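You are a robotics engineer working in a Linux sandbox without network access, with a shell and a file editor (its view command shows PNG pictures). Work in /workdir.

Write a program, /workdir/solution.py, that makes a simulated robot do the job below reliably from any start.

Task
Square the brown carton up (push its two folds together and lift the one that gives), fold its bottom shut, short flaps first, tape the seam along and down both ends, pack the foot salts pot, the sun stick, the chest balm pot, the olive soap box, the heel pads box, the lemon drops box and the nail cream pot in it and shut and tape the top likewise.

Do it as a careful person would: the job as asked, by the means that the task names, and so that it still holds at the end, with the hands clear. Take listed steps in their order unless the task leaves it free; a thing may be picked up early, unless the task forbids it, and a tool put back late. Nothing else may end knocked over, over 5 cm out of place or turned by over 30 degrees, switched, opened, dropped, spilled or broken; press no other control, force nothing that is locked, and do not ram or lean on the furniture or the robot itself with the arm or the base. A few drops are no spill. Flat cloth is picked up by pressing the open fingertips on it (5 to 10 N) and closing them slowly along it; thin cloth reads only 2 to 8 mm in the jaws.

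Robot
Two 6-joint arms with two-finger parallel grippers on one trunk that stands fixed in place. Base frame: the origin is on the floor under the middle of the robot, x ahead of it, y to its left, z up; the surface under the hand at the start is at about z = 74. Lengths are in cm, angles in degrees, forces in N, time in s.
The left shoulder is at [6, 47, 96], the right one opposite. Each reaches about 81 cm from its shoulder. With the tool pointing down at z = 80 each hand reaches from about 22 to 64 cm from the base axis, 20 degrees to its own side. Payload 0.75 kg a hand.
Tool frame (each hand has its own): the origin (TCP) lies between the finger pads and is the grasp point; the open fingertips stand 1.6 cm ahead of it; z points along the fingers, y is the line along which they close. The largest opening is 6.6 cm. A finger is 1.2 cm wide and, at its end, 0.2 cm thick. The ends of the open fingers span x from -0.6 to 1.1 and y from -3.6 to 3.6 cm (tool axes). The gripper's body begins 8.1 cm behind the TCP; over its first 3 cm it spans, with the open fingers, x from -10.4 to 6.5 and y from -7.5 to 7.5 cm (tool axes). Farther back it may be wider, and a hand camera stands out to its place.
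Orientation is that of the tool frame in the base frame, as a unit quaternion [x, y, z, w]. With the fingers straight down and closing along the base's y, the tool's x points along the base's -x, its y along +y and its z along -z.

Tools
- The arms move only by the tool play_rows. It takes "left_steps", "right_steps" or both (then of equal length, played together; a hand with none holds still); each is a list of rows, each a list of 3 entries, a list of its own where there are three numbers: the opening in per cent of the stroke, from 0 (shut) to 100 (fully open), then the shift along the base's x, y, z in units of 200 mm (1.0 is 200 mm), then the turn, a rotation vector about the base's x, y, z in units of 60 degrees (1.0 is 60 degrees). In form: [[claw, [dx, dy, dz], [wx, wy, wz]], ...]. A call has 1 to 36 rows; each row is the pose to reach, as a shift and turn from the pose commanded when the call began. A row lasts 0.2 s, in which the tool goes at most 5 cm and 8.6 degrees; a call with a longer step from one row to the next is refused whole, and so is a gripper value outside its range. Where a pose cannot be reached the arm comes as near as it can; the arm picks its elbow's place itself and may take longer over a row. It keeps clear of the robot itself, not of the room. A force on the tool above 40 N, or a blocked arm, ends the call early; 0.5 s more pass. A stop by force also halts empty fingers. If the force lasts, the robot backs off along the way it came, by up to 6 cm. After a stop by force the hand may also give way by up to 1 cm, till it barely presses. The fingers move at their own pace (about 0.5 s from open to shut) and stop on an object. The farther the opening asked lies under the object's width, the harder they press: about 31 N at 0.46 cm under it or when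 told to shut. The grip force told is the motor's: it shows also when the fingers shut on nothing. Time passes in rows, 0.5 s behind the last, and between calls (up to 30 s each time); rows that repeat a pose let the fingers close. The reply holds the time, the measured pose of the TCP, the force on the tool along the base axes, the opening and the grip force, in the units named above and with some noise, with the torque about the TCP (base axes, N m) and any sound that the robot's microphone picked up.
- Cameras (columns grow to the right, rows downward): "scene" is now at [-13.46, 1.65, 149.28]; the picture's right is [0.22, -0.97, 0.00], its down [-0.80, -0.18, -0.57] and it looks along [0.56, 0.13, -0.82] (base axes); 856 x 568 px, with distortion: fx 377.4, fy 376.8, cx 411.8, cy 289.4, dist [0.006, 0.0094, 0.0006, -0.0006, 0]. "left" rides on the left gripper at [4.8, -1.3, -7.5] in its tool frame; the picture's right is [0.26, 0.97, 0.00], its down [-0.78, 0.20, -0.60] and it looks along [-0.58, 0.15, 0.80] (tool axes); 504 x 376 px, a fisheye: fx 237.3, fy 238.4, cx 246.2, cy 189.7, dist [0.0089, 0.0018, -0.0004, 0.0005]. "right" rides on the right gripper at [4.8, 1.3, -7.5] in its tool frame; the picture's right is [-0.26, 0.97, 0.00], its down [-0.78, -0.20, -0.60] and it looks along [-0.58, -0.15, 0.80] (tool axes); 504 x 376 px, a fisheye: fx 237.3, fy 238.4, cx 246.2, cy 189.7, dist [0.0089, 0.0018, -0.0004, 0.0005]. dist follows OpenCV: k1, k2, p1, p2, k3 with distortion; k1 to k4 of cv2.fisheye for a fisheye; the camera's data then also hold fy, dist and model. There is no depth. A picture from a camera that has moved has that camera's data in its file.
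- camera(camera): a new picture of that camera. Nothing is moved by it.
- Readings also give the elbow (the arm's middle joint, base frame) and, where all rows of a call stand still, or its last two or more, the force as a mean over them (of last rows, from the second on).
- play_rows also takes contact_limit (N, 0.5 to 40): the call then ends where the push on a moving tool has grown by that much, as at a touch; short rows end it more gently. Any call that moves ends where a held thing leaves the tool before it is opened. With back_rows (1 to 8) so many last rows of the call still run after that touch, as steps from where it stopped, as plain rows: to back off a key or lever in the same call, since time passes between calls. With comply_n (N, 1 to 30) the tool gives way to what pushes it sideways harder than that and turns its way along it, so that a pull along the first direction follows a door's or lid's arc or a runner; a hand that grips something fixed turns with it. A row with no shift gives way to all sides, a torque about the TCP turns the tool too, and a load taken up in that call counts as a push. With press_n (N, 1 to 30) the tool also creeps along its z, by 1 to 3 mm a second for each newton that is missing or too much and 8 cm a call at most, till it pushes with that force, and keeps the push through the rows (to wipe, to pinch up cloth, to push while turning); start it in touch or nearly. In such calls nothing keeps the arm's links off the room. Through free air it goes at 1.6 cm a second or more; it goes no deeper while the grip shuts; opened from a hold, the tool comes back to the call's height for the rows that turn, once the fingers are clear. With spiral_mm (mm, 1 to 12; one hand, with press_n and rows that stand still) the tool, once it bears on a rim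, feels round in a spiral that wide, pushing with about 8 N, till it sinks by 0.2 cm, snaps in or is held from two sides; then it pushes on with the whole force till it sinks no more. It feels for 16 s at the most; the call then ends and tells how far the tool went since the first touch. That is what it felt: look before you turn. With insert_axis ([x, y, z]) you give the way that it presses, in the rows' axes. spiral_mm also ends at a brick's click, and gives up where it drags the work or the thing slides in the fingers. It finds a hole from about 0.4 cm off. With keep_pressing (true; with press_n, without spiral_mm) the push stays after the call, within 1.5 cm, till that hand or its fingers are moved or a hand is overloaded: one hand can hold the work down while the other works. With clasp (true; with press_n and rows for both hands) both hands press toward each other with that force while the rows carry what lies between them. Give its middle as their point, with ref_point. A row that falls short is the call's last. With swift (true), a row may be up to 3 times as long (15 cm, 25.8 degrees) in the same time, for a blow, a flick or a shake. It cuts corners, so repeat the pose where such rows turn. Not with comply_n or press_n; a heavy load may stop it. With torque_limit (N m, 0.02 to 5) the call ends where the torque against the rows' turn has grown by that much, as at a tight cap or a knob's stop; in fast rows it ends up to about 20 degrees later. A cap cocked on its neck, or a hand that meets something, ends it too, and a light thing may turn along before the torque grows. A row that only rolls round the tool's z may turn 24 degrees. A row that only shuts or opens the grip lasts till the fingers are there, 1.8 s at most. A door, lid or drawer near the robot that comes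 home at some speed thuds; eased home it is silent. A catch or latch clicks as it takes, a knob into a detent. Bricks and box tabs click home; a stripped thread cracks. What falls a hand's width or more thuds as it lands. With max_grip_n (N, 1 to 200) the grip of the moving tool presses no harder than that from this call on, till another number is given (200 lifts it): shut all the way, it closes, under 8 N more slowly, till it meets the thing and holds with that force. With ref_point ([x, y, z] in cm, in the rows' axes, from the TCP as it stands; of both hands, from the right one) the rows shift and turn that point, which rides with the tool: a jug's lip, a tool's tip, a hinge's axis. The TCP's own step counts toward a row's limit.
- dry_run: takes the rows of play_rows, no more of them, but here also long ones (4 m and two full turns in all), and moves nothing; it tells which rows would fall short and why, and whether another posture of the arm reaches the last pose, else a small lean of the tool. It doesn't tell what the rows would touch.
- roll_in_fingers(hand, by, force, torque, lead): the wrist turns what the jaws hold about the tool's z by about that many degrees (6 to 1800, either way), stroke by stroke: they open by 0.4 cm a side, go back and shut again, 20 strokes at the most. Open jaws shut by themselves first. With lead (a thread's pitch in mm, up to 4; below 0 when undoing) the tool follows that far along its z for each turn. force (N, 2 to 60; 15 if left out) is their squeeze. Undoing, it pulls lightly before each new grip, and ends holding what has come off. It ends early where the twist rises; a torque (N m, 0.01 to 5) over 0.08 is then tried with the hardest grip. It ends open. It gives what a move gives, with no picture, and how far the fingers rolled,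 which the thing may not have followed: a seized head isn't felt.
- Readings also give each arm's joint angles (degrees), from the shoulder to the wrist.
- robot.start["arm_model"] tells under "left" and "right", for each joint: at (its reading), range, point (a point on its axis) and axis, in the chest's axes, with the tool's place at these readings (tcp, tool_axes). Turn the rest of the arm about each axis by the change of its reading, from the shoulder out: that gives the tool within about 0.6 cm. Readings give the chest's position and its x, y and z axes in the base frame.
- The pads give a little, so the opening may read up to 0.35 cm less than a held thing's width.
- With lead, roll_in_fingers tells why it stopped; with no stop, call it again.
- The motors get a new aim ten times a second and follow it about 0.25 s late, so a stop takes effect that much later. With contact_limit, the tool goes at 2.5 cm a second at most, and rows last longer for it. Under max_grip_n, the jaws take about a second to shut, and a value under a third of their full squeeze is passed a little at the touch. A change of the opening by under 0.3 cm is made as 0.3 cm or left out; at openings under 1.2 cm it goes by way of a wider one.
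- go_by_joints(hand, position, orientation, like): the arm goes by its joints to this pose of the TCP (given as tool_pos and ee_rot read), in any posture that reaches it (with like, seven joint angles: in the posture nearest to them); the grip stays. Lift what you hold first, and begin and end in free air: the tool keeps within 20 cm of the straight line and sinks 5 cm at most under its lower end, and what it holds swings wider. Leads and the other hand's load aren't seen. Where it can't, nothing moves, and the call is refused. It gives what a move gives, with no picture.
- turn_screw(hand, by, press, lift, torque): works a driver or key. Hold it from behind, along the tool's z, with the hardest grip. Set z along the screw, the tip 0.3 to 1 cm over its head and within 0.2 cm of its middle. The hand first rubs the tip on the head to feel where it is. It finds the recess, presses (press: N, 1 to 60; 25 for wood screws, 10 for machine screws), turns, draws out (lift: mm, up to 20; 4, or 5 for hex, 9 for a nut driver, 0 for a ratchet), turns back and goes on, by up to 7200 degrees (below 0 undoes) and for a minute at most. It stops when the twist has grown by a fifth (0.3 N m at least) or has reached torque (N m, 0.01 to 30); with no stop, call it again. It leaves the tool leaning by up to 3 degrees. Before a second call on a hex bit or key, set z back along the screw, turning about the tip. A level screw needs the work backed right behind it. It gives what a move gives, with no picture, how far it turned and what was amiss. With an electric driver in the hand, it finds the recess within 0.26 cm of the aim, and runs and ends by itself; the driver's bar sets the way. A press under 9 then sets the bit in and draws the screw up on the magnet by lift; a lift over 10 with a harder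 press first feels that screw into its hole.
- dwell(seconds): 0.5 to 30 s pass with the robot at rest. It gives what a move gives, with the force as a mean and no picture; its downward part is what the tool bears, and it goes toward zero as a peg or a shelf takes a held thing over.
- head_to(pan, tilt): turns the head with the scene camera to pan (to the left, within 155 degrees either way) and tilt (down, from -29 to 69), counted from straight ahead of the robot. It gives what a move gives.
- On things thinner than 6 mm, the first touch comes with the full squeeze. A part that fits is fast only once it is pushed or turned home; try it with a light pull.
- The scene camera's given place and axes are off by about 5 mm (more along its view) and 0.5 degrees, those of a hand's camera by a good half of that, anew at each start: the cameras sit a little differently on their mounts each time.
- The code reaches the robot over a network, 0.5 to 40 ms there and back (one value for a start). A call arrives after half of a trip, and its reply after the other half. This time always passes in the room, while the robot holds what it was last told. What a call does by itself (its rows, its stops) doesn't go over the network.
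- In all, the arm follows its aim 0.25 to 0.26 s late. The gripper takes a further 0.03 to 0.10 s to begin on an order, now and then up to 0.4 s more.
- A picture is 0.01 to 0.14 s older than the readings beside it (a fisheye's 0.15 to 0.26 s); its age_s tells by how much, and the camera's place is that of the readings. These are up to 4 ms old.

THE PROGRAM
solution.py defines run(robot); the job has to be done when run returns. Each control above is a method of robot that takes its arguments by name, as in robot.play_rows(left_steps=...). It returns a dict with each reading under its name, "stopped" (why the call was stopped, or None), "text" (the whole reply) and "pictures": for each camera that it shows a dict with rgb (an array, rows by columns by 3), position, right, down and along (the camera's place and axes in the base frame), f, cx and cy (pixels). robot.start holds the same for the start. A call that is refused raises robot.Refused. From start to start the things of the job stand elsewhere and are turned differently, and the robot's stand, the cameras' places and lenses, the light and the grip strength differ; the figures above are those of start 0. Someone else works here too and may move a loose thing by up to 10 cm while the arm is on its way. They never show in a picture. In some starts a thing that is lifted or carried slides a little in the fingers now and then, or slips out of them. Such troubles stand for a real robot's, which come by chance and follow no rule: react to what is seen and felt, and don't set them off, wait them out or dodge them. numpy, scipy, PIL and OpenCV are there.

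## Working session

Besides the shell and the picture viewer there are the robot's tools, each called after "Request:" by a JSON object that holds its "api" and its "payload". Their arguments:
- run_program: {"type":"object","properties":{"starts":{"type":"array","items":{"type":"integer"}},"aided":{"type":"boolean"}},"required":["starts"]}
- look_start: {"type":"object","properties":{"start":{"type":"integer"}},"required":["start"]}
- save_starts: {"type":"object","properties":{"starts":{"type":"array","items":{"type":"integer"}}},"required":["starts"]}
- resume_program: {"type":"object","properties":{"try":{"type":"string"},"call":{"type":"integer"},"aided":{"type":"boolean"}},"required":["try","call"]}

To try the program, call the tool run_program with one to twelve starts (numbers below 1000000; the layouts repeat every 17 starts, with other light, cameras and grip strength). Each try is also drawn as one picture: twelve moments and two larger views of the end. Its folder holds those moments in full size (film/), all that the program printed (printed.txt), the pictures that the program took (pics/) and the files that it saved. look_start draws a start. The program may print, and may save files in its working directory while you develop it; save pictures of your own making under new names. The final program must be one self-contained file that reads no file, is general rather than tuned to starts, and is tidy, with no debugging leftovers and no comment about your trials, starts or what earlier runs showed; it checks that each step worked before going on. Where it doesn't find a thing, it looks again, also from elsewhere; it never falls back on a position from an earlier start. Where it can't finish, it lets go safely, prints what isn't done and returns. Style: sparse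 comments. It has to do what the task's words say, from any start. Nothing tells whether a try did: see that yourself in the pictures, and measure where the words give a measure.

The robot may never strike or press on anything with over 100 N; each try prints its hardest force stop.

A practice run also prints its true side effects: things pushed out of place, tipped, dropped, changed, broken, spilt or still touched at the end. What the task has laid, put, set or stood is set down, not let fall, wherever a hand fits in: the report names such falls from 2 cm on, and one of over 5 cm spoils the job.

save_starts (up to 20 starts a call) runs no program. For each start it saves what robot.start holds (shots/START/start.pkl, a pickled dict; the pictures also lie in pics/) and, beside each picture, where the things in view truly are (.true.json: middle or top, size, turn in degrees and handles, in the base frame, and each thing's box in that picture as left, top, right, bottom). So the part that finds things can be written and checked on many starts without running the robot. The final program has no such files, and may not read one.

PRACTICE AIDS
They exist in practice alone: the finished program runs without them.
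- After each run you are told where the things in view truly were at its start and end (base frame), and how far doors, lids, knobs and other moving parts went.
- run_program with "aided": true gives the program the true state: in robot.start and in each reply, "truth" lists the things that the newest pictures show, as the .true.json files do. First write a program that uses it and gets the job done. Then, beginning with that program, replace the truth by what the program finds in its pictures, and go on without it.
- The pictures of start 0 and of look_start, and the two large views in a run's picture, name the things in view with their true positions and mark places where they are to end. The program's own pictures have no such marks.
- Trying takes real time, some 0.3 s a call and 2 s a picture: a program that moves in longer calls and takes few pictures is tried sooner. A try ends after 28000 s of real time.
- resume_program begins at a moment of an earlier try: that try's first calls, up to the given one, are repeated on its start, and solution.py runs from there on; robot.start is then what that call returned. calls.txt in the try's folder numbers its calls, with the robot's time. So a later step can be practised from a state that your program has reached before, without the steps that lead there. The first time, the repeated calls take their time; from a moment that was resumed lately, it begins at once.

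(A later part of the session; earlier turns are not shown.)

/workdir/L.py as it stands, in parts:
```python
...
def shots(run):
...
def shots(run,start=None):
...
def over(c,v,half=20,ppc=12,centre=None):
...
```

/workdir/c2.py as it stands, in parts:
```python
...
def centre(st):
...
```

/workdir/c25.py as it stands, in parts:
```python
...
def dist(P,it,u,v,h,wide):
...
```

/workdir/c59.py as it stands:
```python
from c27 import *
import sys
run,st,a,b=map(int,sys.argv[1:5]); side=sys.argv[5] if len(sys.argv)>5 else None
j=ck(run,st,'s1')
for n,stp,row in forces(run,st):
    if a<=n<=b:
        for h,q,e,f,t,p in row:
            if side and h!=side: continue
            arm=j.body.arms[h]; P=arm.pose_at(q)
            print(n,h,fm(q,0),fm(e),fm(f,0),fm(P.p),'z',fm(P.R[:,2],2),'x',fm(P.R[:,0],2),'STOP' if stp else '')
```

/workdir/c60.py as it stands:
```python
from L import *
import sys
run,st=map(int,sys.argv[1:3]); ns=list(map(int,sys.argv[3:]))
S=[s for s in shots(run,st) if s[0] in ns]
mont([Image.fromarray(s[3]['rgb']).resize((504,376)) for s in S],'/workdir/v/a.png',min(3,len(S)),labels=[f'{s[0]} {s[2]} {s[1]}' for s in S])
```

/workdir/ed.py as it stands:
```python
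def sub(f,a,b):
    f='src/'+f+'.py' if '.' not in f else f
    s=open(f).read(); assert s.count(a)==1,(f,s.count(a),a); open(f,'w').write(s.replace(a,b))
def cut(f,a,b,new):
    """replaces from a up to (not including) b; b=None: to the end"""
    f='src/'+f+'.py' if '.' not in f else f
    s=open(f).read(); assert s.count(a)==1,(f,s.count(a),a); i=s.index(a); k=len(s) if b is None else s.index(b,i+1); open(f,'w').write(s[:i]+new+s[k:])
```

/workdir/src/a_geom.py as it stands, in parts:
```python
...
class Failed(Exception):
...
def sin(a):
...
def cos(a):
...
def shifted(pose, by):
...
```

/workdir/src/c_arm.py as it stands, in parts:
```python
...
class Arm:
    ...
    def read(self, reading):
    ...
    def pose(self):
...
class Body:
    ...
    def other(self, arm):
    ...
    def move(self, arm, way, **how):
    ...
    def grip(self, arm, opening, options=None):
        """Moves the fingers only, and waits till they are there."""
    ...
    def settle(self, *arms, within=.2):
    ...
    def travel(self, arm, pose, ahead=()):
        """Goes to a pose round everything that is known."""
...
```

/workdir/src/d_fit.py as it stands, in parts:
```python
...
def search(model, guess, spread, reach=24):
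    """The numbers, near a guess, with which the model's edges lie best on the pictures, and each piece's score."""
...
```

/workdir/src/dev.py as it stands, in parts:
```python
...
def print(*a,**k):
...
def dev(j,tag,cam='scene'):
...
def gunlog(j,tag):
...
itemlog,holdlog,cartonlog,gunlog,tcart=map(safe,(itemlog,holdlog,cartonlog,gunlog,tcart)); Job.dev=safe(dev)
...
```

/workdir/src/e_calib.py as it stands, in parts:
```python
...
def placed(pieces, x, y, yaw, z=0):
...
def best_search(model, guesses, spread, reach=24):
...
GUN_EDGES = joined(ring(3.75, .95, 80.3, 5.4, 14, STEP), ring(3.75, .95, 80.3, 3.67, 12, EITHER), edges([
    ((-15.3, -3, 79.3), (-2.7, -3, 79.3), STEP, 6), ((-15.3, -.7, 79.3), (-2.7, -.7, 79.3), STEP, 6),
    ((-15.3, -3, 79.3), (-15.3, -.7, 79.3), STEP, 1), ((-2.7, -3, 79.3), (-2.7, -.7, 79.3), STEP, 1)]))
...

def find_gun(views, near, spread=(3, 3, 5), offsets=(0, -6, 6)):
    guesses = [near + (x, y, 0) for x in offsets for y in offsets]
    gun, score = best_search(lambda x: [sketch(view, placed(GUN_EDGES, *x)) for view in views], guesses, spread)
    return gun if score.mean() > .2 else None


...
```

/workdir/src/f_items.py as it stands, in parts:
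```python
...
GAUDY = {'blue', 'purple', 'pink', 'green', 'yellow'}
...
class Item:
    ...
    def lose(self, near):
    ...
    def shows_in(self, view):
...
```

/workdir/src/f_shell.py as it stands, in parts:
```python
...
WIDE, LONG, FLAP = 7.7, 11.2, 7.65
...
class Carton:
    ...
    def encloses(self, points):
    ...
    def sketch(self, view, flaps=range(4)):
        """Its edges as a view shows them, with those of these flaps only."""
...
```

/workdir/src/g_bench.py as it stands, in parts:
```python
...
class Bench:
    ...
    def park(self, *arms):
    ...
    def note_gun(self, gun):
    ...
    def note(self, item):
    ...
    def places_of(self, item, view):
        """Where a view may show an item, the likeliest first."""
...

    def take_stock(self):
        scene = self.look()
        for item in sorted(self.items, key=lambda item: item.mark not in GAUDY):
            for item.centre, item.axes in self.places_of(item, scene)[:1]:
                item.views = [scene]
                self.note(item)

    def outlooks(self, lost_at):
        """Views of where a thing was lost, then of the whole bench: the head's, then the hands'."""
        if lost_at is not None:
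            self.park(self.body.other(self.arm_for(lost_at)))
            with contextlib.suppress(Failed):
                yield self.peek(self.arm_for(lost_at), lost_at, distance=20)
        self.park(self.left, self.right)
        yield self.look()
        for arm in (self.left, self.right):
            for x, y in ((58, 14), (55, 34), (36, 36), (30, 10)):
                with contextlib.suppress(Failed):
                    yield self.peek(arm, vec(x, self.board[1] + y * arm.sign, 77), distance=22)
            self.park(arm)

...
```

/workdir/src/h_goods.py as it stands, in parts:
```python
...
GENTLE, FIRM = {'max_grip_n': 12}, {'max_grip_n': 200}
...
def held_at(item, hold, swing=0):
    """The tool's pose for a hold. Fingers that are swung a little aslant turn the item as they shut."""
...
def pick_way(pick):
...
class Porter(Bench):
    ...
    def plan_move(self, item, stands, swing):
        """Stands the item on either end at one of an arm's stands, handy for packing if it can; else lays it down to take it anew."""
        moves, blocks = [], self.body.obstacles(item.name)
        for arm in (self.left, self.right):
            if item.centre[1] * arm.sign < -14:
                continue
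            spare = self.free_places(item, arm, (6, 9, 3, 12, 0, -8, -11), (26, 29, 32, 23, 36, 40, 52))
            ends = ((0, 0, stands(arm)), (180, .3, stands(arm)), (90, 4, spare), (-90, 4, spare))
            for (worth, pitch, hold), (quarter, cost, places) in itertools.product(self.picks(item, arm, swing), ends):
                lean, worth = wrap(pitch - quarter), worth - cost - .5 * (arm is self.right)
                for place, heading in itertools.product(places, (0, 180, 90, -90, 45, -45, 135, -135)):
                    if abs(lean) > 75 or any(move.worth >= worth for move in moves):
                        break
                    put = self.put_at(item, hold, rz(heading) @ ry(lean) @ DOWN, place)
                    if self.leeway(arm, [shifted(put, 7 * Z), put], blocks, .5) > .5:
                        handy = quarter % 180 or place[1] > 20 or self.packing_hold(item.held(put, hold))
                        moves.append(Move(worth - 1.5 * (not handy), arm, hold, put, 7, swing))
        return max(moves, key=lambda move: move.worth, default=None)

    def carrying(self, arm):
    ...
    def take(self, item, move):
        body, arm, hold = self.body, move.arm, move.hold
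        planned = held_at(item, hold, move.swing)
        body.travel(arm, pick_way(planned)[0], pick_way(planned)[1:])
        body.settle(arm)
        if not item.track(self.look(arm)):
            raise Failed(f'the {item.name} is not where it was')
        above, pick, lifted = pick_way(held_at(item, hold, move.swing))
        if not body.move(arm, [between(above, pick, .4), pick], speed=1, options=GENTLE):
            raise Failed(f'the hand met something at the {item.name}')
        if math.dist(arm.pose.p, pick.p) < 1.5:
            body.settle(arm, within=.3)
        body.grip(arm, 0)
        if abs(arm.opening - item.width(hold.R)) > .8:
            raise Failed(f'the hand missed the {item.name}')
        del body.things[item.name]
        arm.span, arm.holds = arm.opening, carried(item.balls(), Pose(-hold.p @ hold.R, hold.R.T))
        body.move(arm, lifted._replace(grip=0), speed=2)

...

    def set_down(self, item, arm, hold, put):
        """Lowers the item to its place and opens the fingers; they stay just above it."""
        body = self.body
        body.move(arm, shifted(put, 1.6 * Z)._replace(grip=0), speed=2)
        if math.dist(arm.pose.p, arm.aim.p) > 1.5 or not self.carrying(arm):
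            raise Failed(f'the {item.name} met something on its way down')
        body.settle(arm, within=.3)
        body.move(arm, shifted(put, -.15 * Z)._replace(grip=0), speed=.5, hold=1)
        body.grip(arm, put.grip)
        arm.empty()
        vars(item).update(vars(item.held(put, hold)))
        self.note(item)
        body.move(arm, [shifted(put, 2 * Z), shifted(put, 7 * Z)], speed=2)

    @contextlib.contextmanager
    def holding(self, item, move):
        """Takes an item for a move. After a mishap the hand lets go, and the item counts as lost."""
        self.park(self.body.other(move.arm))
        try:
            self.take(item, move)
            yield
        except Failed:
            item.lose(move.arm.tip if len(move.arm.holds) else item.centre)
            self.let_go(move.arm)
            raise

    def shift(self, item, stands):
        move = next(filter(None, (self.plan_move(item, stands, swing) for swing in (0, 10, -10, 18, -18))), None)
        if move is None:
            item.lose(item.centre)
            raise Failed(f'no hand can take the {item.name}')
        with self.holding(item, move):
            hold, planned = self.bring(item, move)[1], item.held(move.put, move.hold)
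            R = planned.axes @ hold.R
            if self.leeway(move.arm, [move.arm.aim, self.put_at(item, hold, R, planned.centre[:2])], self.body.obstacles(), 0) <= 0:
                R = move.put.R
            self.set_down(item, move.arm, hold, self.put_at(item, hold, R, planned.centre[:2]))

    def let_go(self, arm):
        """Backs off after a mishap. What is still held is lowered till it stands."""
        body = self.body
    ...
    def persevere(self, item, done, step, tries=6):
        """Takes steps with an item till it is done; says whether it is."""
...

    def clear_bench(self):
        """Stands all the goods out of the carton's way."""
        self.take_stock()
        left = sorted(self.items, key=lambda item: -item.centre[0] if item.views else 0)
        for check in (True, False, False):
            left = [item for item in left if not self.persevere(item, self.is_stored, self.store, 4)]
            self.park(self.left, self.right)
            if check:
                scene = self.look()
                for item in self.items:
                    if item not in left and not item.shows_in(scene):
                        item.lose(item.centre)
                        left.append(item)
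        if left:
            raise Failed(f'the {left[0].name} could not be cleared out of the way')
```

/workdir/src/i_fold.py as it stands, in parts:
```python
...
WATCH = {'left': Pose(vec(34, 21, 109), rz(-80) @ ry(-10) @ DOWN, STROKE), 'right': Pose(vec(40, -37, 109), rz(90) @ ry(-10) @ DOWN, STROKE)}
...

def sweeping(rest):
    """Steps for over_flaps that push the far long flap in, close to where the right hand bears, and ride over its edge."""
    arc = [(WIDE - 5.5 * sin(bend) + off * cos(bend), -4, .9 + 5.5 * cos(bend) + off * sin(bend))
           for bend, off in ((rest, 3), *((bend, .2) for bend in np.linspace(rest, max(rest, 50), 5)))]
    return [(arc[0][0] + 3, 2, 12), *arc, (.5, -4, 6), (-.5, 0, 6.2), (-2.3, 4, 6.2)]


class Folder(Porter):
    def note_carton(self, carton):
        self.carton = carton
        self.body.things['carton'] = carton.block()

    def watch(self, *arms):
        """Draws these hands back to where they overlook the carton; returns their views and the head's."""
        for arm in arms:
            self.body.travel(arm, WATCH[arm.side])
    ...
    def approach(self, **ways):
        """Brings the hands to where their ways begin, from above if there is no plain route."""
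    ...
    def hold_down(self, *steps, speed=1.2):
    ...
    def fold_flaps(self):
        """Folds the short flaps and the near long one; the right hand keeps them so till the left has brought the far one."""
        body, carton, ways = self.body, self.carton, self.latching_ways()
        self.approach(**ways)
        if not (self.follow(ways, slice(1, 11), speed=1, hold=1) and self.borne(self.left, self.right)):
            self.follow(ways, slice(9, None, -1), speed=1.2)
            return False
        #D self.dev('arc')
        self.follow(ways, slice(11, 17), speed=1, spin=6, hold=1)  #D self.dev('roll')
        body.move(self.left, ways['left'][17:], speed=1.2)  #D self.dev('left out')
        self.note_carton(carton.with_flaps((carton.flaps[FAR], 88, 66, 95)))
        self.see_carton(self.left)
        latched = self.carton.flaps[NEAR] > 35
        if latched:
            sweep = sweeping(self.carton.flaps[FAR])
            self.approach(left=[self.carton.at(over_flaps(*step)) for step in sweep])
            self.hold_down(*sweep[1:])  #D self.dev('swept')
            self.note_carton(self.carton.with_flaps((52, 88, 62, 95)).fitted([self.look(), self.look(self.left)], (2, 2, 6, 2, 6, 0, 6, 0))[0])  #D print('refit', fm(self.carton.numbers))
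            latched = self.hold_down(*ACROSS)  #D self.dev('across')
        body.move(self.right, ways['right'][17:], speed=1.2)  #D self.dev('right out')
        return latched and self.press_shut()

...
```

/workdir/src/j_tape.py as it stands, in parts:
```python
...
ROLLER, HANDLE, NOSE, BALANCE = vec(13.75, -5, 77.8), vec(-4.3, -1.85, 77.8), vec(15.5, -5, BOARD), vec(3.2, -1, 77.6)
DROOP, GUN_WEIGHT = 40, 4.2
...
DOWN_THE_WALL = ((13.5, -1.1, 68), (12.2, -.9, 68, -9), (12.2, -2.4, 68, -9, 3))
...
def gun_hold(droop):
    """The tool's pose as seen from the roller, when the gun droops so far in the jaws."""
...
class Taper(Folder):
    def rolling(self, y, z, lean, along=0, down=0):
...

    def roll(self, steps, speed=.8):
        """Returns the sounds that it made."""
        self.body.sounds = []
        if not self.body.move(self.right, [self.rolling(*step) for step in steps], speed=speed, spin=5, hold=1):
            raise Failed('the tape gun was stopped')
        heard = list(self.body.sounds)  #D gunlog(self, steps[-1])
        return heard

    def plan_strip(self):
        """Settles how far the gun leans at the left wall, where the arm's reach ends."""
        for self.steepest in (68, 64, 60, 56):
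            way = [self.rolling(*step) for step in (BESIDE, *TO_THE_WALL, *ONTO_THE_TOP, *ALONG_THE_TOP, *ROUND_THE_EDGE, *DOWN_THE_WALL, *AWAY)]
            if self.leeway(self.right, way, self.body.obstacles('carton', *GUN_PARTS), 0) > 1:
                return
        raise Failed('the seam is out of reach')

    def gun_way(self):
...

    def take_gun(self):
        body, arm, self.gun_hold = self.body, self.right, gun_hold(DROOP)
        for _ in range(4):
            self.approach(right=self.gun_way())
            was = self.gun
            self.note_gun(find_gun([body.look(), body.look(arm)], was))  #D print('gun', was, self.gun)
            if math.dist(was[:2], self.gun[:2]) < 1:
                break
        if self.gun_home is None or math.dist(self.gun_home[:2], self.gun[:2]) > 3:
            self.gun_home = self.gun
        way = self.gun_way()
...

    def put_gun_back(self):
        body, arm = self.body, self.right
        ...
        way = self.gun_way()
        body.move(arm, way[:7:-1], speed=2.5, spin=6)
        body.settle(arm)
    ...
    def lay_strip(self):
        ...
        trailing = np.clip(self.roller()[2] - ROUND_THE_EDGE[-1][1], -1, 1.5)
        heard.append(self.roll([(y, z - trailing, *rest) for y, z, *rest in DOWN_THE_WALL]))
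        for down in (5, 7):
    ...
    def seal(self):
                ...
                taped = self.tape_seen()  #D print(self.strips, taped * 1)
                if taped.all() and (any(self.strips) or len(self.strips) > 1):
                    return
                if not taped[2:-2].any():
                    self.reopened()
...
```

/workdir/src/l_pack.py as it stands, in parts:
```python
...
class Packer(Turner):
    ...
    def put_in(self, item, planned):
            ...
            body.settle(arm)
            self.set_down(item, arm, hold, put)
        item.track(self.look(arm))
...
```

View /workdir/runs/107_start14/film.png

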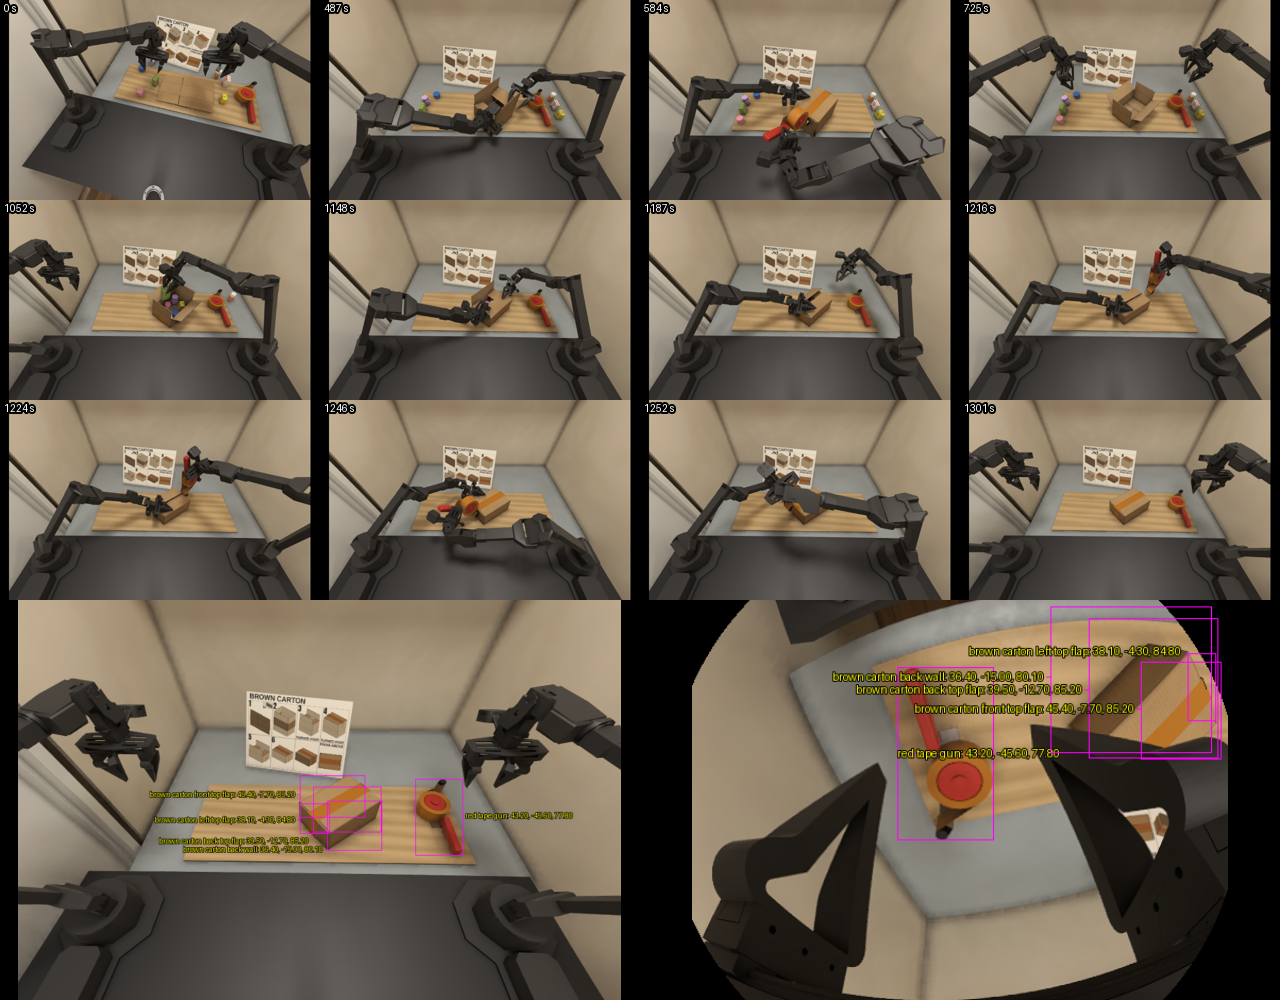

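```bash
cd /workdir && cat > hd.py <<'E'
import re,sys,glob
for f in sorted(sum((glob.glob(f'runs/{r}_start*/log.txt') for r in sys.argv[1:]),[])):
    end='b'; out=''
    for l in open(f):
        if 'its top' in l: end='t'
        w=l.split()
        if len(w)>2 and w[1] in('swept','across','lowered','down') and ' a=' in l and ('swept' in out or w[1]=='swept'):
            if w[1]=='swept':
                out+=f'\n{f[5:].split("/")[0].replace("_start",".")} {end}'
            e=re.search(r'l\((.*?)\)',l)[1]; fl=dict(re.findall(r' ([bf])'+end+r'=(-?\d+)',l))
            out+=f' | {w[1][:5]}({e}) {fl.get("b","?")}/{fl.get("f","?")}' if w[1]!='down' else f' | {fl.get("b","?")}/{fl.get("f","?")}'
            if w[1]=='swept': out=out.replace('| swept','|swept')
    print(out[1:].replace('-0.0','0').replace('0.0','0'))
E
python hd.py 102 104 106 107 | cut -c1-200
```

```text
104.11 b |swept(3.9,2.0,0.5) 29/56 | acros(0.1,-0.4,2.1) 57/57 | lower(0.1,0,-0.1) 89/89 | 90/90 | ?/?
104.11 t |swept(0.4,0.1,0.6) 62/39 | acros(0.1,-0.4,2.3) 62/53 | lower(0,0,0) 47/51 | lower(0,0,0) 47/51 | lower(0,0,0) 42/49
104.5 b |swept(4.3,2.3,0.2) 24/60 | acros(-0.5,-0.3,1.3) 61/61 | lower(-0.5,0,-0.1) 89/89 | 90/90 | ?/?
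104.5 t |swept(0.7,0.2,0.3) 62/42 | acros(-0.1,-0.4,2.0) 62/57 | lower(0.3,0,-0.1) 89/90 | 90/90
104.7 b |swept(3.6,1.8,0.6) 34/56 | acros(0.4,-0.2,3.4) 43/56 | lower(0,0,0) 46/41 | lower(0,0,0) 46/38 | lower(0,0,0) 50/30
104.7 b |swept(0.2,0.2,0.8) 38/59 | acros(-0.6,-0.3,1.8) 58/59 | lower(-0.2,0.2,0) 89/89 | 90/90 | lower(-0.3,0,-0.2) 90/90 | 90/90 | ?/?
104.8 b |swept(4.0,2.2,0.2) 26/54 | acros(-0.4,-0.3,1.7) 57/55 | lower(-0.1,0.2,-0.2) 88/88 | 90/90 | ?/?
104.9 b |swept(4.3,2.0,0.2) 26/64 | acros(-0.5,-0.5,1.7) 58/64 | lower(-0.2,-0.1,-0.2) 89/89 | 90/90 | ?/?
106.11 t |swept(0,0,0.7) 61/37 | acros(-1.0,-0.7,1.5) 61/61 | lower(-1.1,-0.7,0.1) 89/89 | 90/90
107.10 b |swept(0.6,0,1.1) 30/54 | acros(-0.4,-0.9,2.1) 54/54 | lower(-0.8,-0.4,-0.2) 89/89 | 90/90 | ?/?
107.10 b |swept(0,0.1,-0.2) 52/61 | acros(-0.4,-0.1,1.0) 64/64 | lower(-0.3,0,-0.3) 90/90 | 90/90 | ?/?
107.10 t |swept(0.5,0.1,1.3) 61/30 | acros(-1.1,-0.8,1.8) 61/58 | lower(-1.0,-0.6,0) 88/88 | 90/90
107.12 b |swept(3.2,1.5,0.4) 34/65 | acros(-0.3,-0.2,1.2) 63/65 | lower(-0.4,0,-0.1) 90/90 | 90/90 | ?/?
107.12 t |swept(0.3,-0.1,1.0) 60/34 | acros(-1.1,-0.8,1.6) 60/60 | lower(-1.0,-0.7,0.1) 89/89 | 90/90 | lower(-0.1,0.2,-0.1) 90/90 | 90/90
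107.13 b |swept(0.4,0.1,0.9) 33/64 | acros(-0.6,-0.5,1.5) 59/63 | lower(-1.0,-0.3,-0.3) 89/89 | 90/90 | ?/?
107.13 t |swept(0.2,0.2,1.0) 59/31 | acros(-1.1,-0.8,1.6) 60/59 | lower(-1.1,-0.6,0.2) 87/87 | 90/90
107.14 b |swept(1.2,0.5,1.0) 32/63 | acros(-0.3,-0.3,1.8) 57/63 | lower(-1.0,-0.2,-0.1) 89/89 | 90/90 | ?/?
107.14 t |swept(0.1,-0.4,1.4) 59/26 | acros(-1.5,-1.4,2.5) 59/39 | lower(-2.2,-2.2,4.0) 59/47 | lower(-2.9,-2.4,3.1) 66/55 | lower(-1.7,-1.1,0.4) 85/76 | 90/81
107.15 b |swept(0.8,0.3,0.6) 37/58 | acros(-0.1,-0.3,1.7) 58/58 | lower(-1.0,-0.2,-0.3) 90/90 | 90/90 | ?/?
107.15 t |swept(0.4,-0.1,0.9) 62/35 | acros(-0.9,-0.8,1.7) 62/60 | lower(-1.6,-1.1,0.3) 87/86 | 90/90
107.7 b |swept(0.4,0.1,1.1) 34/59 | acros(-0.8,-0.5,1.8) 59/59 | lower(-1.0,-0.3,-0.1) 90/90 | 90/90 | ?/?
107.7 t |swept(0.3,-0.2,0.5) 62/41 | acros(-0.6,-0.8,1.6) 62/62 | lower(-1.2,-1.0,0) 90/90 | 90/90
```

```bash
cd /workdir && python - <<'E'
import os; os.chdir('/workdir')
from L import *
for s in shots(107,10):
    if 375<s[0]<415: print(s[0],s[2],s[5]['right_opening'],[(t['centre'],t['yaw'],t['tilt']) for t in s[4] if 'gun' in t['name']])
E
python c59.py 107 10 382 394 right; python c60.py 107 10 381 382 389 ; grep -h "left the tool" -B1 runs/10[2-7]*/log.txt | cut -c1-110
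```

```text
376 right 6.59 []
381 scene 6.59 [([43.6, -38.0, 77.8], -1.0, 0)]
382 right 6.59 [([43.6, -38.0, 77.8], -1.0, 0)]
389 scene 0.0 []
390 scene 0.0 []
409 scene 6.56 [([41.5, -36.5, 77.8], -5.0, 0)]
410 left 6.56 [([41.5, -36.5, 77.8], -5.0, 0)]
411 right 6.56 [([41.5, -36.5, 77.8], -5.0, 0)]
412 scene 6.56 [([41.5, -36.5, 77.8], -5.0, 0)]
383 right (11,22,121,3,40,-167) (0.1,-11.8,-4.8,-0.2,16.2,-2.6) (2,0,4) (40.4,-39.1,77.9) z (0.00,0.01,-1.00) x (1.00,-0.04,-0.00) 
384 right (11,22,121,3,40,-167) (0.1,-0.2,0.0,-0.2,0.1,0.3) (2,1,4) (40.4,-39.1,77.8) z (0.00,0.01,-1.00) x (1.00,-0.04,0.00) 
385 right (18,8,112,3,62,-145) (-6.6,13.5,8.9,0.1,-22.5,-21.7) (2,0,2) (40.4,-34.8,90.0) z (0.00,0.00,-1.00) x (0.96,-0.30,0.00) STOP
386 right (17,8,113,3,62,-146) (0.4,-0.7,-0.9,0.3,0.1,1.0) (3,1,2) (40.3,-35.2,89.8) z (-0.00,0.00,-1.00) x (0.96,-0.29,-0.00) 
387 right (13,18,92,20,93,-143) (4.8,-11.1,19.9,-17.1,-30.5,-2.3) (-8,-2,-1) (40.1,-32.3,94.2) z (-0.40,0.20,-0.89) x (0.80,-0.41,-0.45) 
388 right (20,-5,99,24,41,-40) (-7.3,22.9,-8.0,-4.5,52.4,-103.0) (1,0,-4) (49.5,-25.0,111.7) z (0.60,0.49,-0.63) x (-0.38,-0.52,-0.76) 
391 right (15,17,84,20,101,-136) (4.8,-22.9,13.5,3.5,-60.5,98.0) (-10,-2,-2) (40.4,-30.4,99.3) z (-0.39,0.18,-0.90) x (0.79,-0.43,-0.43) 
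392 right (13,16,119,2,45,-162) (2.8,0.7,-36.3,17.4,56.3,25.2) (1,0,-1) (41.3,-38.1,82.0) z (0.04,0.00,-1.00) x (1.00,-0.08,0.04) STOP
393 right (12,16,120,2,42,-165) (0.6,-0.6,-1.1,-0.4,2.7,3.2) (-4,-1,2) (41.9,-38.4,81.9) z (0.08,0.01,-1.00) x (1.00,-0.04,0.08) STOP
394 right (11,10,117,3,57,-167) (1.3,5.4,2.1,-1.2,-14.5,1.4) (0,-0,-5) (40.0,-39.5,86.6) z (-0.02,0.00,-1.00) x (1.00,-0.05,-0.02) 
498 ches True 1.27 (28.9,8.4,77.0) seen (-0.4,-0.4,0.0) tilt0 true (-0.0,-0.4,0.0) tilt0
STOP 503 stopped in row 1 (right hand): the held thing left the tool; the commanded pose is now the measured o
--
840 lemo True 1.45 (53.2,-52.2,76.9) seen (0.3,0.1,-0.1) tilt0 true (1.2,0.2,0.0) tilt0
STOP 844 stopped in row 3 (right hand): the held thing left the tool; the commanded pose is now the measured o
--
988 oliv True 1.02 (29.0,9.2,78.7) seen (0.5,-0.3,0.0) tilt0 true (0.3,0.7,-0.1) tilt0
STOP 992 stopped in row 3 (right hand): the held thing left the tool; the commanded pose is now the measured o
--
65 foot True 1.66 (70.7,22.2,77.8) seen (0.0,-0.2,0.0) tilt0 true (-0.8,-0.6,-0.0) tilt0
STOP 68 stopped in row 3 (left hand): the held thing left the tool; the commanded pose is now the measured one
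--
gun [ 44.83 -37.33   0.99] [ 44.67 -37.6   -1.88]
STOP 385 stopped in row 13 (right hand): the held thing left the tool; the commanded pose is now the measured 
--
104 sun  True 1.48 (43.5,-28.3,76.4) seen (-0.3,-0.4,-0.3) tilt90 true (-1.5,-1.2,0.0) tilt89
STOP 110 stopped in row 6 (right hand): the held thing left the tool; the commanded pose is now the measured o
--
133 sun  True 1.14 (45.4,-58.6,75.8) seen (0.1,-0.2,-0.1) tilt88 true (-1.6,-0.6,-0.1) tilt89
STOP 137 stopped in row 3 (right hand): the held thing left the tool; the commanded pose is now the measured o
```

View /workdir/v/a.png

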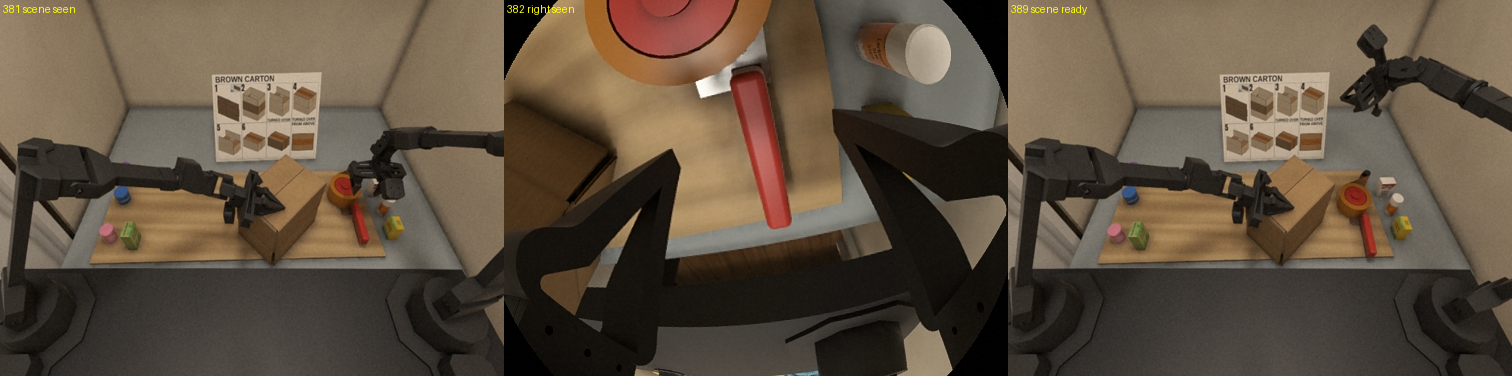

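```bash
cd /workdir && mkdir -p old && cp -r src old/src_107 && cat > p.py <<'E'
from ed import *
# stock
cut('g_bench','    def take_stock(self):','    def outlooks(','''    def take_stock(self):
        """Notes where the head's camera shows the goods that are not yet known, or no longer where they were."""
        self.park(self.left, self.right)
        scene = self.look()
        for item in self.items:
            if item.known and not (self.carton and self.carton.encloses(item.centre)) and not item.shows_in(scene):
                item.lose(item.centre)
        for item in sorted(self.items, key=lambda item: item.mark not in GAUDY):
            for item.centre, item.axes in () if item.known else self.places_of(item, scene)[:1]:
                item.views = [scene]
                self.note(item)

''')
s=open('src/h_goods.py').read(); i=s.index('    def clear_bench(self):')
open('src/h_goods.py','w').write(s[:i]+'''    def clear_bench(self):
        """Stands all the goods out of the carton's way."""
        for look in (True, True, False):
            if look:
                self.take_stock()
            farthest_first = sorted(self.items, key=lambda item: -item.centre[0] if item.views else 0)
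            left = [item for item in farthest_first if not self.persevere(item, self.is_stored, self.store, 4)]
        if left:
            raise Failed(f'the {left[0].name} could not be cleared out of the way')
''')
sub('h_goods','''            ends = ((0, 0, stands(arm)), (180, .3, stands(arm)), (90, 4, spare), (-90, 4, spare))
''','''            ends = [(0, 0, stands(arm)), (180, .3, stands(arm)), (90, 5, spare), (-90, 5, spare)]
            ends += [(0, 2.5, spare), (180, 2.8, spare)] * (item.tilt > 1)
''')
sub('h_goods','''"""Stands the item on either end at one of an arm's stands, handy for packing if it can; else lays it down to take it anew."""''',
 '''"""Stands the item on either end at one of an arm's stands, handy for packing if it can; else puts it by to take it anew."""''')
cut('h_goods','    def set_down(self','        body.settle(arm, within=.3)\n        body.move(arm, shifted(put, -.15','''    def set_down(self, item, move, hold, put):
        """Lowers the item to its place and opens the fingers; they stay just above it."""
        body, arm = self.body, move.arm
        lowered = body.move(arm, shifted(put, 1.6 * Z)._replace(grip=0), speed=1) and math.dist(arm.pose.p, arm.aim.p) < 1.5
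        if not (lowered and self.carrying(arm)):
            body.move(arm, shifted(put, move.rise * Z)._replace(grip=0), speed=2)
            raise Failed(f'the {item.name} met something on its way down')
''')
cut('h_goods','    @contextlib.contextmanager','    def shift(','''    @contextlib.contextmanager
    def holding(self, item, move):
        """Takes an item for a move. After a mishap the hand puts it back if it can and lets go, and the goods are looked over."""
        self.park(self.body.other(move.arm))
        try:
            self.take(item, move)
            yield
        except Failed:
            with contextlib.suppress(Failed):
                if self.carrying(move.arm):
                    _, pick, lifted = pick_way(held_at(item, move.hold, move.swing)._replace(grip=0))
                    self.body.travel(move.arm, lifted, [pick])
                    self.body.move(move.arm, shifted(pick, .3 * Z), speed=1)
            item.lose(move.arm.tip if len(move.arm.holds) else item.centre)
            self.let_go(move.arm)
            self.take_stock()
            raise

''')
sub('h_goods','self.set_down(item, move.arm, hold,','self.set_down(item, move, hold,')
sub('l_pack','self.set_down(item, arm, hold, put)','self.set_down(item, move, hold, put)')
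# sweep
cut('i_fold','def sweeping(rest):','class Folder','''def sweeping(rest):
    """Steps for over_flaps that push the far long flap in, close to where the right hand bears, crease it and pass over its edge."""
    arc = [(WIDE - 5.5 * sin(bend) + off * cos(bend), -4, .9 + 5.5 * cos(bend) + off * sin(bend))
           for bend, off in ((rest, 3), *((bend, .2) for bend in np.linspace(rest, max(rest, 50), 5)))]
    crease = [(1.5, -4, 4.6), (1.3, -4, 3), (1.6, -4, 1.2), (1.6, -4, 1.2)]
    return [(arc[0][0] + 3, 2, 12), *arc, *crease, (2.3, -4, 3.5), (2.5, -4, 6.5), (-.5, 0, 6.6), (-2.3, 4, 6.4)]


''')
sub('i_fold',"            self.hold_down(*sweep[1:])  #D self.dev('swept')","            self.hold_down(*sweep[1:-4])  #D self.dev('creased')\n            self.hold_down(*sweep[-4:])  #D self.dev('swept')")
# gun
sub('e_calib','''def find_gun(views, near, spread=(3, 3, 5), offsets=(0, -6, 6)):
    guesses = [near + (x, y, 0) for x in offsets for y in offsets]
    gun, score = best_search(lambda x: [sketch(view, placed(GUN_EDGES, *x)) for view in views], guesses, spread)
''','''def find_gun(views, near, turns=(0,)):
    guesses = [near + guess for guess in itertools.product((0, -6, 6), (0, -6, 6), turns)]
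    gun, score = best_search(lambda x: [sketch(view, placed(GUN_EDGES, *x)) for view in views], guesses, (3, 3, 5))
''')
cut('j_tape','    def roll(self','    def plan_strip','''    def with_gun(self, way, **how):
        """Moves the hand that holds the tape gun. Should that slip out, it looks where it fell."""
        body, arm = self.body, self.right
        done = body.move(arm, way, **how)
        if not done:
            body.grip(arm, 0)
        if arm.opening < 1.5:
            self.let_go(arm)
            body.travel(arm, WATCH['right'])
            self.note_gun(find_gun([body.look(), body.look(arm)], self.gun, (0, -15, 15, -35, 35)))
            raise Failed('the tape gun slipped')
        if not done:
            raise Failed('the tape gun was stopped')

    def roll(self, steps, speed=.8):
        """Returns the sounds that it made."""
        self.body.sounds = []
        self.with_gun([self.rolling(*step) for step in steps], speed=speed, spin=5, hold=1)
        heard = list(self.body.sounds)  #D gunlog(self, steps[-1])
        return heard

''')
cut('j_tape','    def take_gun(self):','    def put_gun_back','''    def grasp_gun(self):
        body, arm = self.body, self.right
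        for _ in range(4):
            self.approach(right=self.gun_way())
            was = self.gun
            self.note_gun(find_gun([body.look(), body.look(arm)], was))  #D print('gun', was, self.gun)
            if self.gun_home is None or math.dist(was[:2], self.gun[:2]) > 3:
                self.gun_home = self.gun
            if math.dist(was[:2], self.gun[:2]) < 1:
                break
        way = self.gun_way()
        if body.move(arm, way[:2], speed=1.2, options=FIRM):
            body.move(arm, way[2])
        if not 1.7 < arm.opening < 2.9:
            body.move(arm, way[1::-1], speed=1.5)
            raise Failed('the hand missed the tape gun')
        return way

    def take_gun(self):
        arm, self.gun_hold = self.right, gun_hold(DROOP)
        for again in (True, True, False):
            try:
                way = self.grasp_gun()
                arm.load = GUN_WEIGHT / 2, np.zeros(3)
                self.with_gun(way[3:6], speed=1.2, options={'max_grip_n': 10}, hold=1)
                self.with_gun(way[5], options=FIRM, hold=2)
                self.with_gun(way[6:8], speed=1.2, spin=5)
                arm.load = GUN_WEIGHT, (BALANCE - HANDLE) @ self.gun_hold.R
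                self.with_gun(way[8:], speed=2, spin=6)
                return
            except Failed as trouble:
                if arm.load or not again:
                    raise
                print(f'Once more: {trouble}.')

''')
sub('j_tape','        body.move(arm, way[:7:-1], speed=2.5, spin=6)','        self.with_gun(way[:7:-1], speed=2.5, spin=6)')
sub('j_tape','for y, z, *rest in DOWN_THE_WALL]))','for y, z, *rest in DOWN_THE_WALL])[:1])')
sub('j_tape','''len(self.strips) > 1):
                    return
''','''len(self.strips) > 1):
                    break
''')
s=open('src/j_tape.py').read()
open('src/j_tape.py','w').write(s+'''        if math.dist(self.gun[:2], self.gun_home[:2]) > 3 or abs(self.gun[2] - self.gun_home[2]) > 15:
            self.take_gun()
            self.put_gun_back()
''')
E
python p.py && grep -n "find_gun" src/*.py | cut -c1-120 && sed -i "s/'swept','across'/'creased','swept','across'/; s/('swept' in out or w\[1\]=='swept')/('creas' in out or w[1]=='creased')/; s/if w\[1\]=='swept':\$/if w[1]=='creased':/" hd.py && python mk2.py 107 14 s7; grep -h "seen" runs/107_start14/log.txt | sed -n 1,8p | cut -c1-100
```

```text
src/e_calib.py:92:def find_gun(views, near, turns=(0,)):
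src/g_bench.py:51:        self.note_gun(find_gun([scene], self.board + (2, -39, 0)))
src/j_tape.py:75:            self.note_gun(find_gun([body.look(), body.look(arm)], self.gun, (0, -15, 15, -35, 35)))
src/j_tape.py:107:            self.note_gun(find_gun([body.look(), body.look(arm)], was))  #D print('gun', was, self.gun
resume 107_start14 707
68 foot True 1.63 (66.1,24.5,76.2) seen (-0.1,-0.0,0.0) tilt89 true (-0.5,-0.3,0.1) tilt89
94 sun  True 0.64 (63.0,-26.5,77.7) seen (-0.0,0.0,-0.2) tilt0 true (-0.7,-0.3,0.0) tilt0
114 heel True 0.97 (56.4,-32.4,78.4) seen (-0.0,-0.1,0.0) tilt0 true (-0.7,-0.2,0.0) tilt0
138 oliv True 0.82 (43.6,15.8,78.6) seen (-0.2,-0.1,-0.1) tilt0 true (-0.5,-0.2,-0.1) tilt0
159 lemo True 1.04 (40.9,-30.8,77.9) seen (-0.1,-0.0,-0.0) tilt0 true (-0.8,-0.1,0.0) tilt0
180 nail True 1.38 (31.7,23.3,77.5) seen (-0.0,-0.0,0.1) tilt0 true (-0.4,-0.1,0.0) tilt0
219 seen (41.9,-1.5,0.1,8.0,0.0,0.0,0.0,0.0) 138 | a=82 bb=0 lb=0 rb=-0 C[41.6, -0.7, 75.1] y-90.0 t
239 seen (35.3,-12.0,45.0,10.5,0.9,1.3,-1.7,0.5) 136 | a=79 bb=0 fb=0 lb=0 rb=-0 C[28.7, -16.4, 87.5
```

Request:
{"api": "resume_program", "payload": {"try": "107_start14", "call": 707, "aided": true}}

```text
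start 14: the program ran to its end; ended at 1303 s after 119 calls; force stops 0; side effects: none; picture: runs/108_start14/film.png
truly, at the start (base frame, cm): foot salts pot middle [66.0, 24.2, 76.3], turned -97.0 degrees; brown carton inside top [38.0, 1.0, 82.7], turned -90.0 degrees; sun stick middle [62.6, -26.8, 77.9], turned -169.0 degrees; chest balm pot middle [54.2, 29.3, 77.0], turned 79.0 degrees; olive soap box middle [43.5, 15.7, 78.6], turned 162.0 degrees; heel pads box middle [56.0, -32.5, 78.4], turned -180.0 degrees; lemon drops box middle [40.5, -30.8, 77.9], turned 2.0 degrees; nail cream pot middle [31.6, 23.2, 77.4], turned -135.0 degrees; brown carton left bottom flap middle [34.0, 4.5, 75.7], turned to 0.0 degrees (shut 90.0, open 0.0); brown carton left wall middle [42.5, 4.5, 75.7], turned to 2.0 degrees (shut 90.0, open 0.0); brown carton back bottom flap middle [33.6, -14.0, 76.0], turned to 0.0 degrees (shut 90.0, open 0.0); brown carton front bottom flap middle [33.6, 1.0, 75.1], turned to 0.0 degrees (shut 90.0, open 0.0); brown carton back wall middle [42.5, -14.0, 76.0], turned to 178.0 degrees (shut 90.0, open 0.0); brown carton left top flap middle [51.0, 4.5, 75.7], turned to 0.0 degrees (shut 90.0, open 0.0); packing board middle [42.5, -6.5, 74.4], turned -90.0 degrees; brown carton back top flap middle [51.4, -14.0, 76.0], turned to 0.0 degrees (shut 90.0, open 0.0)
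truly, at the end (base frame, cm): brown carton middle [46.8, -5.6, 80.1], turned -46.0 degrees; red tape gun middle [43.4, -45.6, 77.8], turned 0.0 degrees; brown carton back top flap middle [38.9, -14.0, 85.2], turned to 90.2 degrees (shut 90.0, open 0.0); brown carton back wall middle [36.2, -16.7, 80.1], turned to 92.2 degrees (shut 90.0, open 0.0); brown carton front top flap middle [44.1, -8.2, 85.2], turned to 90.3 degrees (shut 90.0, open 0.0); brown carton left top flap middle [36.5, -5.7, 84.8], turned to 89.9 degrees (shut 90.0, open 0.0)
truly, parts that move: brown carton left bottom flap turns from 90 (shut) to 0 (open) degrees: 0 at the start, 0 to 111.5 on the way, 89.8 at the end; brown carton left wall turns from 90 (shut) to 0 (open) degrees: 2 at the start, 2 to 135 on the way, 87.8 at the end; brown carton back bottom flap turns from 90 (shut) to 0 (open) degrees: 0 at the start, -8.4 to 90.3 on the way, 90.1 at the end; brown carton front bottom flap turns from 90 (shut) to 0 (open) degrees: 0 at the start, -2.3 to 90.3 on the way, 90 at the end; brown carton back wall turns from 90 (shut) to 0 (open) degrees: 178 at the start, 45 to 178 on the way, 92.2 at the end; brown carton left top flap turns from 90 (shut) to 0 (open) degrees: 0 at the start, 0 to 101.8 on the way, 89.9 at the end; brown carton back top flap turns from 90 (shut) to 0 (open) degrees: 0 at the start, -101.3 to 90.3 on the way, 90.2 at the end; brown carton front top flap turns from 90 (shut) to 0 (open) degrees: 0 at the start, -85.5 to 90.3 on the way, 90.3 at the end
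stage 9 call 826 cpu 7
```

```bash
cd /workdir && python hd.py 108; grep -h '^\[' runs/108_start14/log.txt; python mk2.py
```

```text
108.14 t | creas(2.1,1.0,1.7) 62/61 |swept(0,-0.1,0.5) 62/37 | acros(-1.0,-0.8,1.4) 62/62 | lower(-2.1,-1.3,0.4) 87/86 | 90/90
[True] [1 1 1 1 1 1 1 1 1 1 1 1 1]
```

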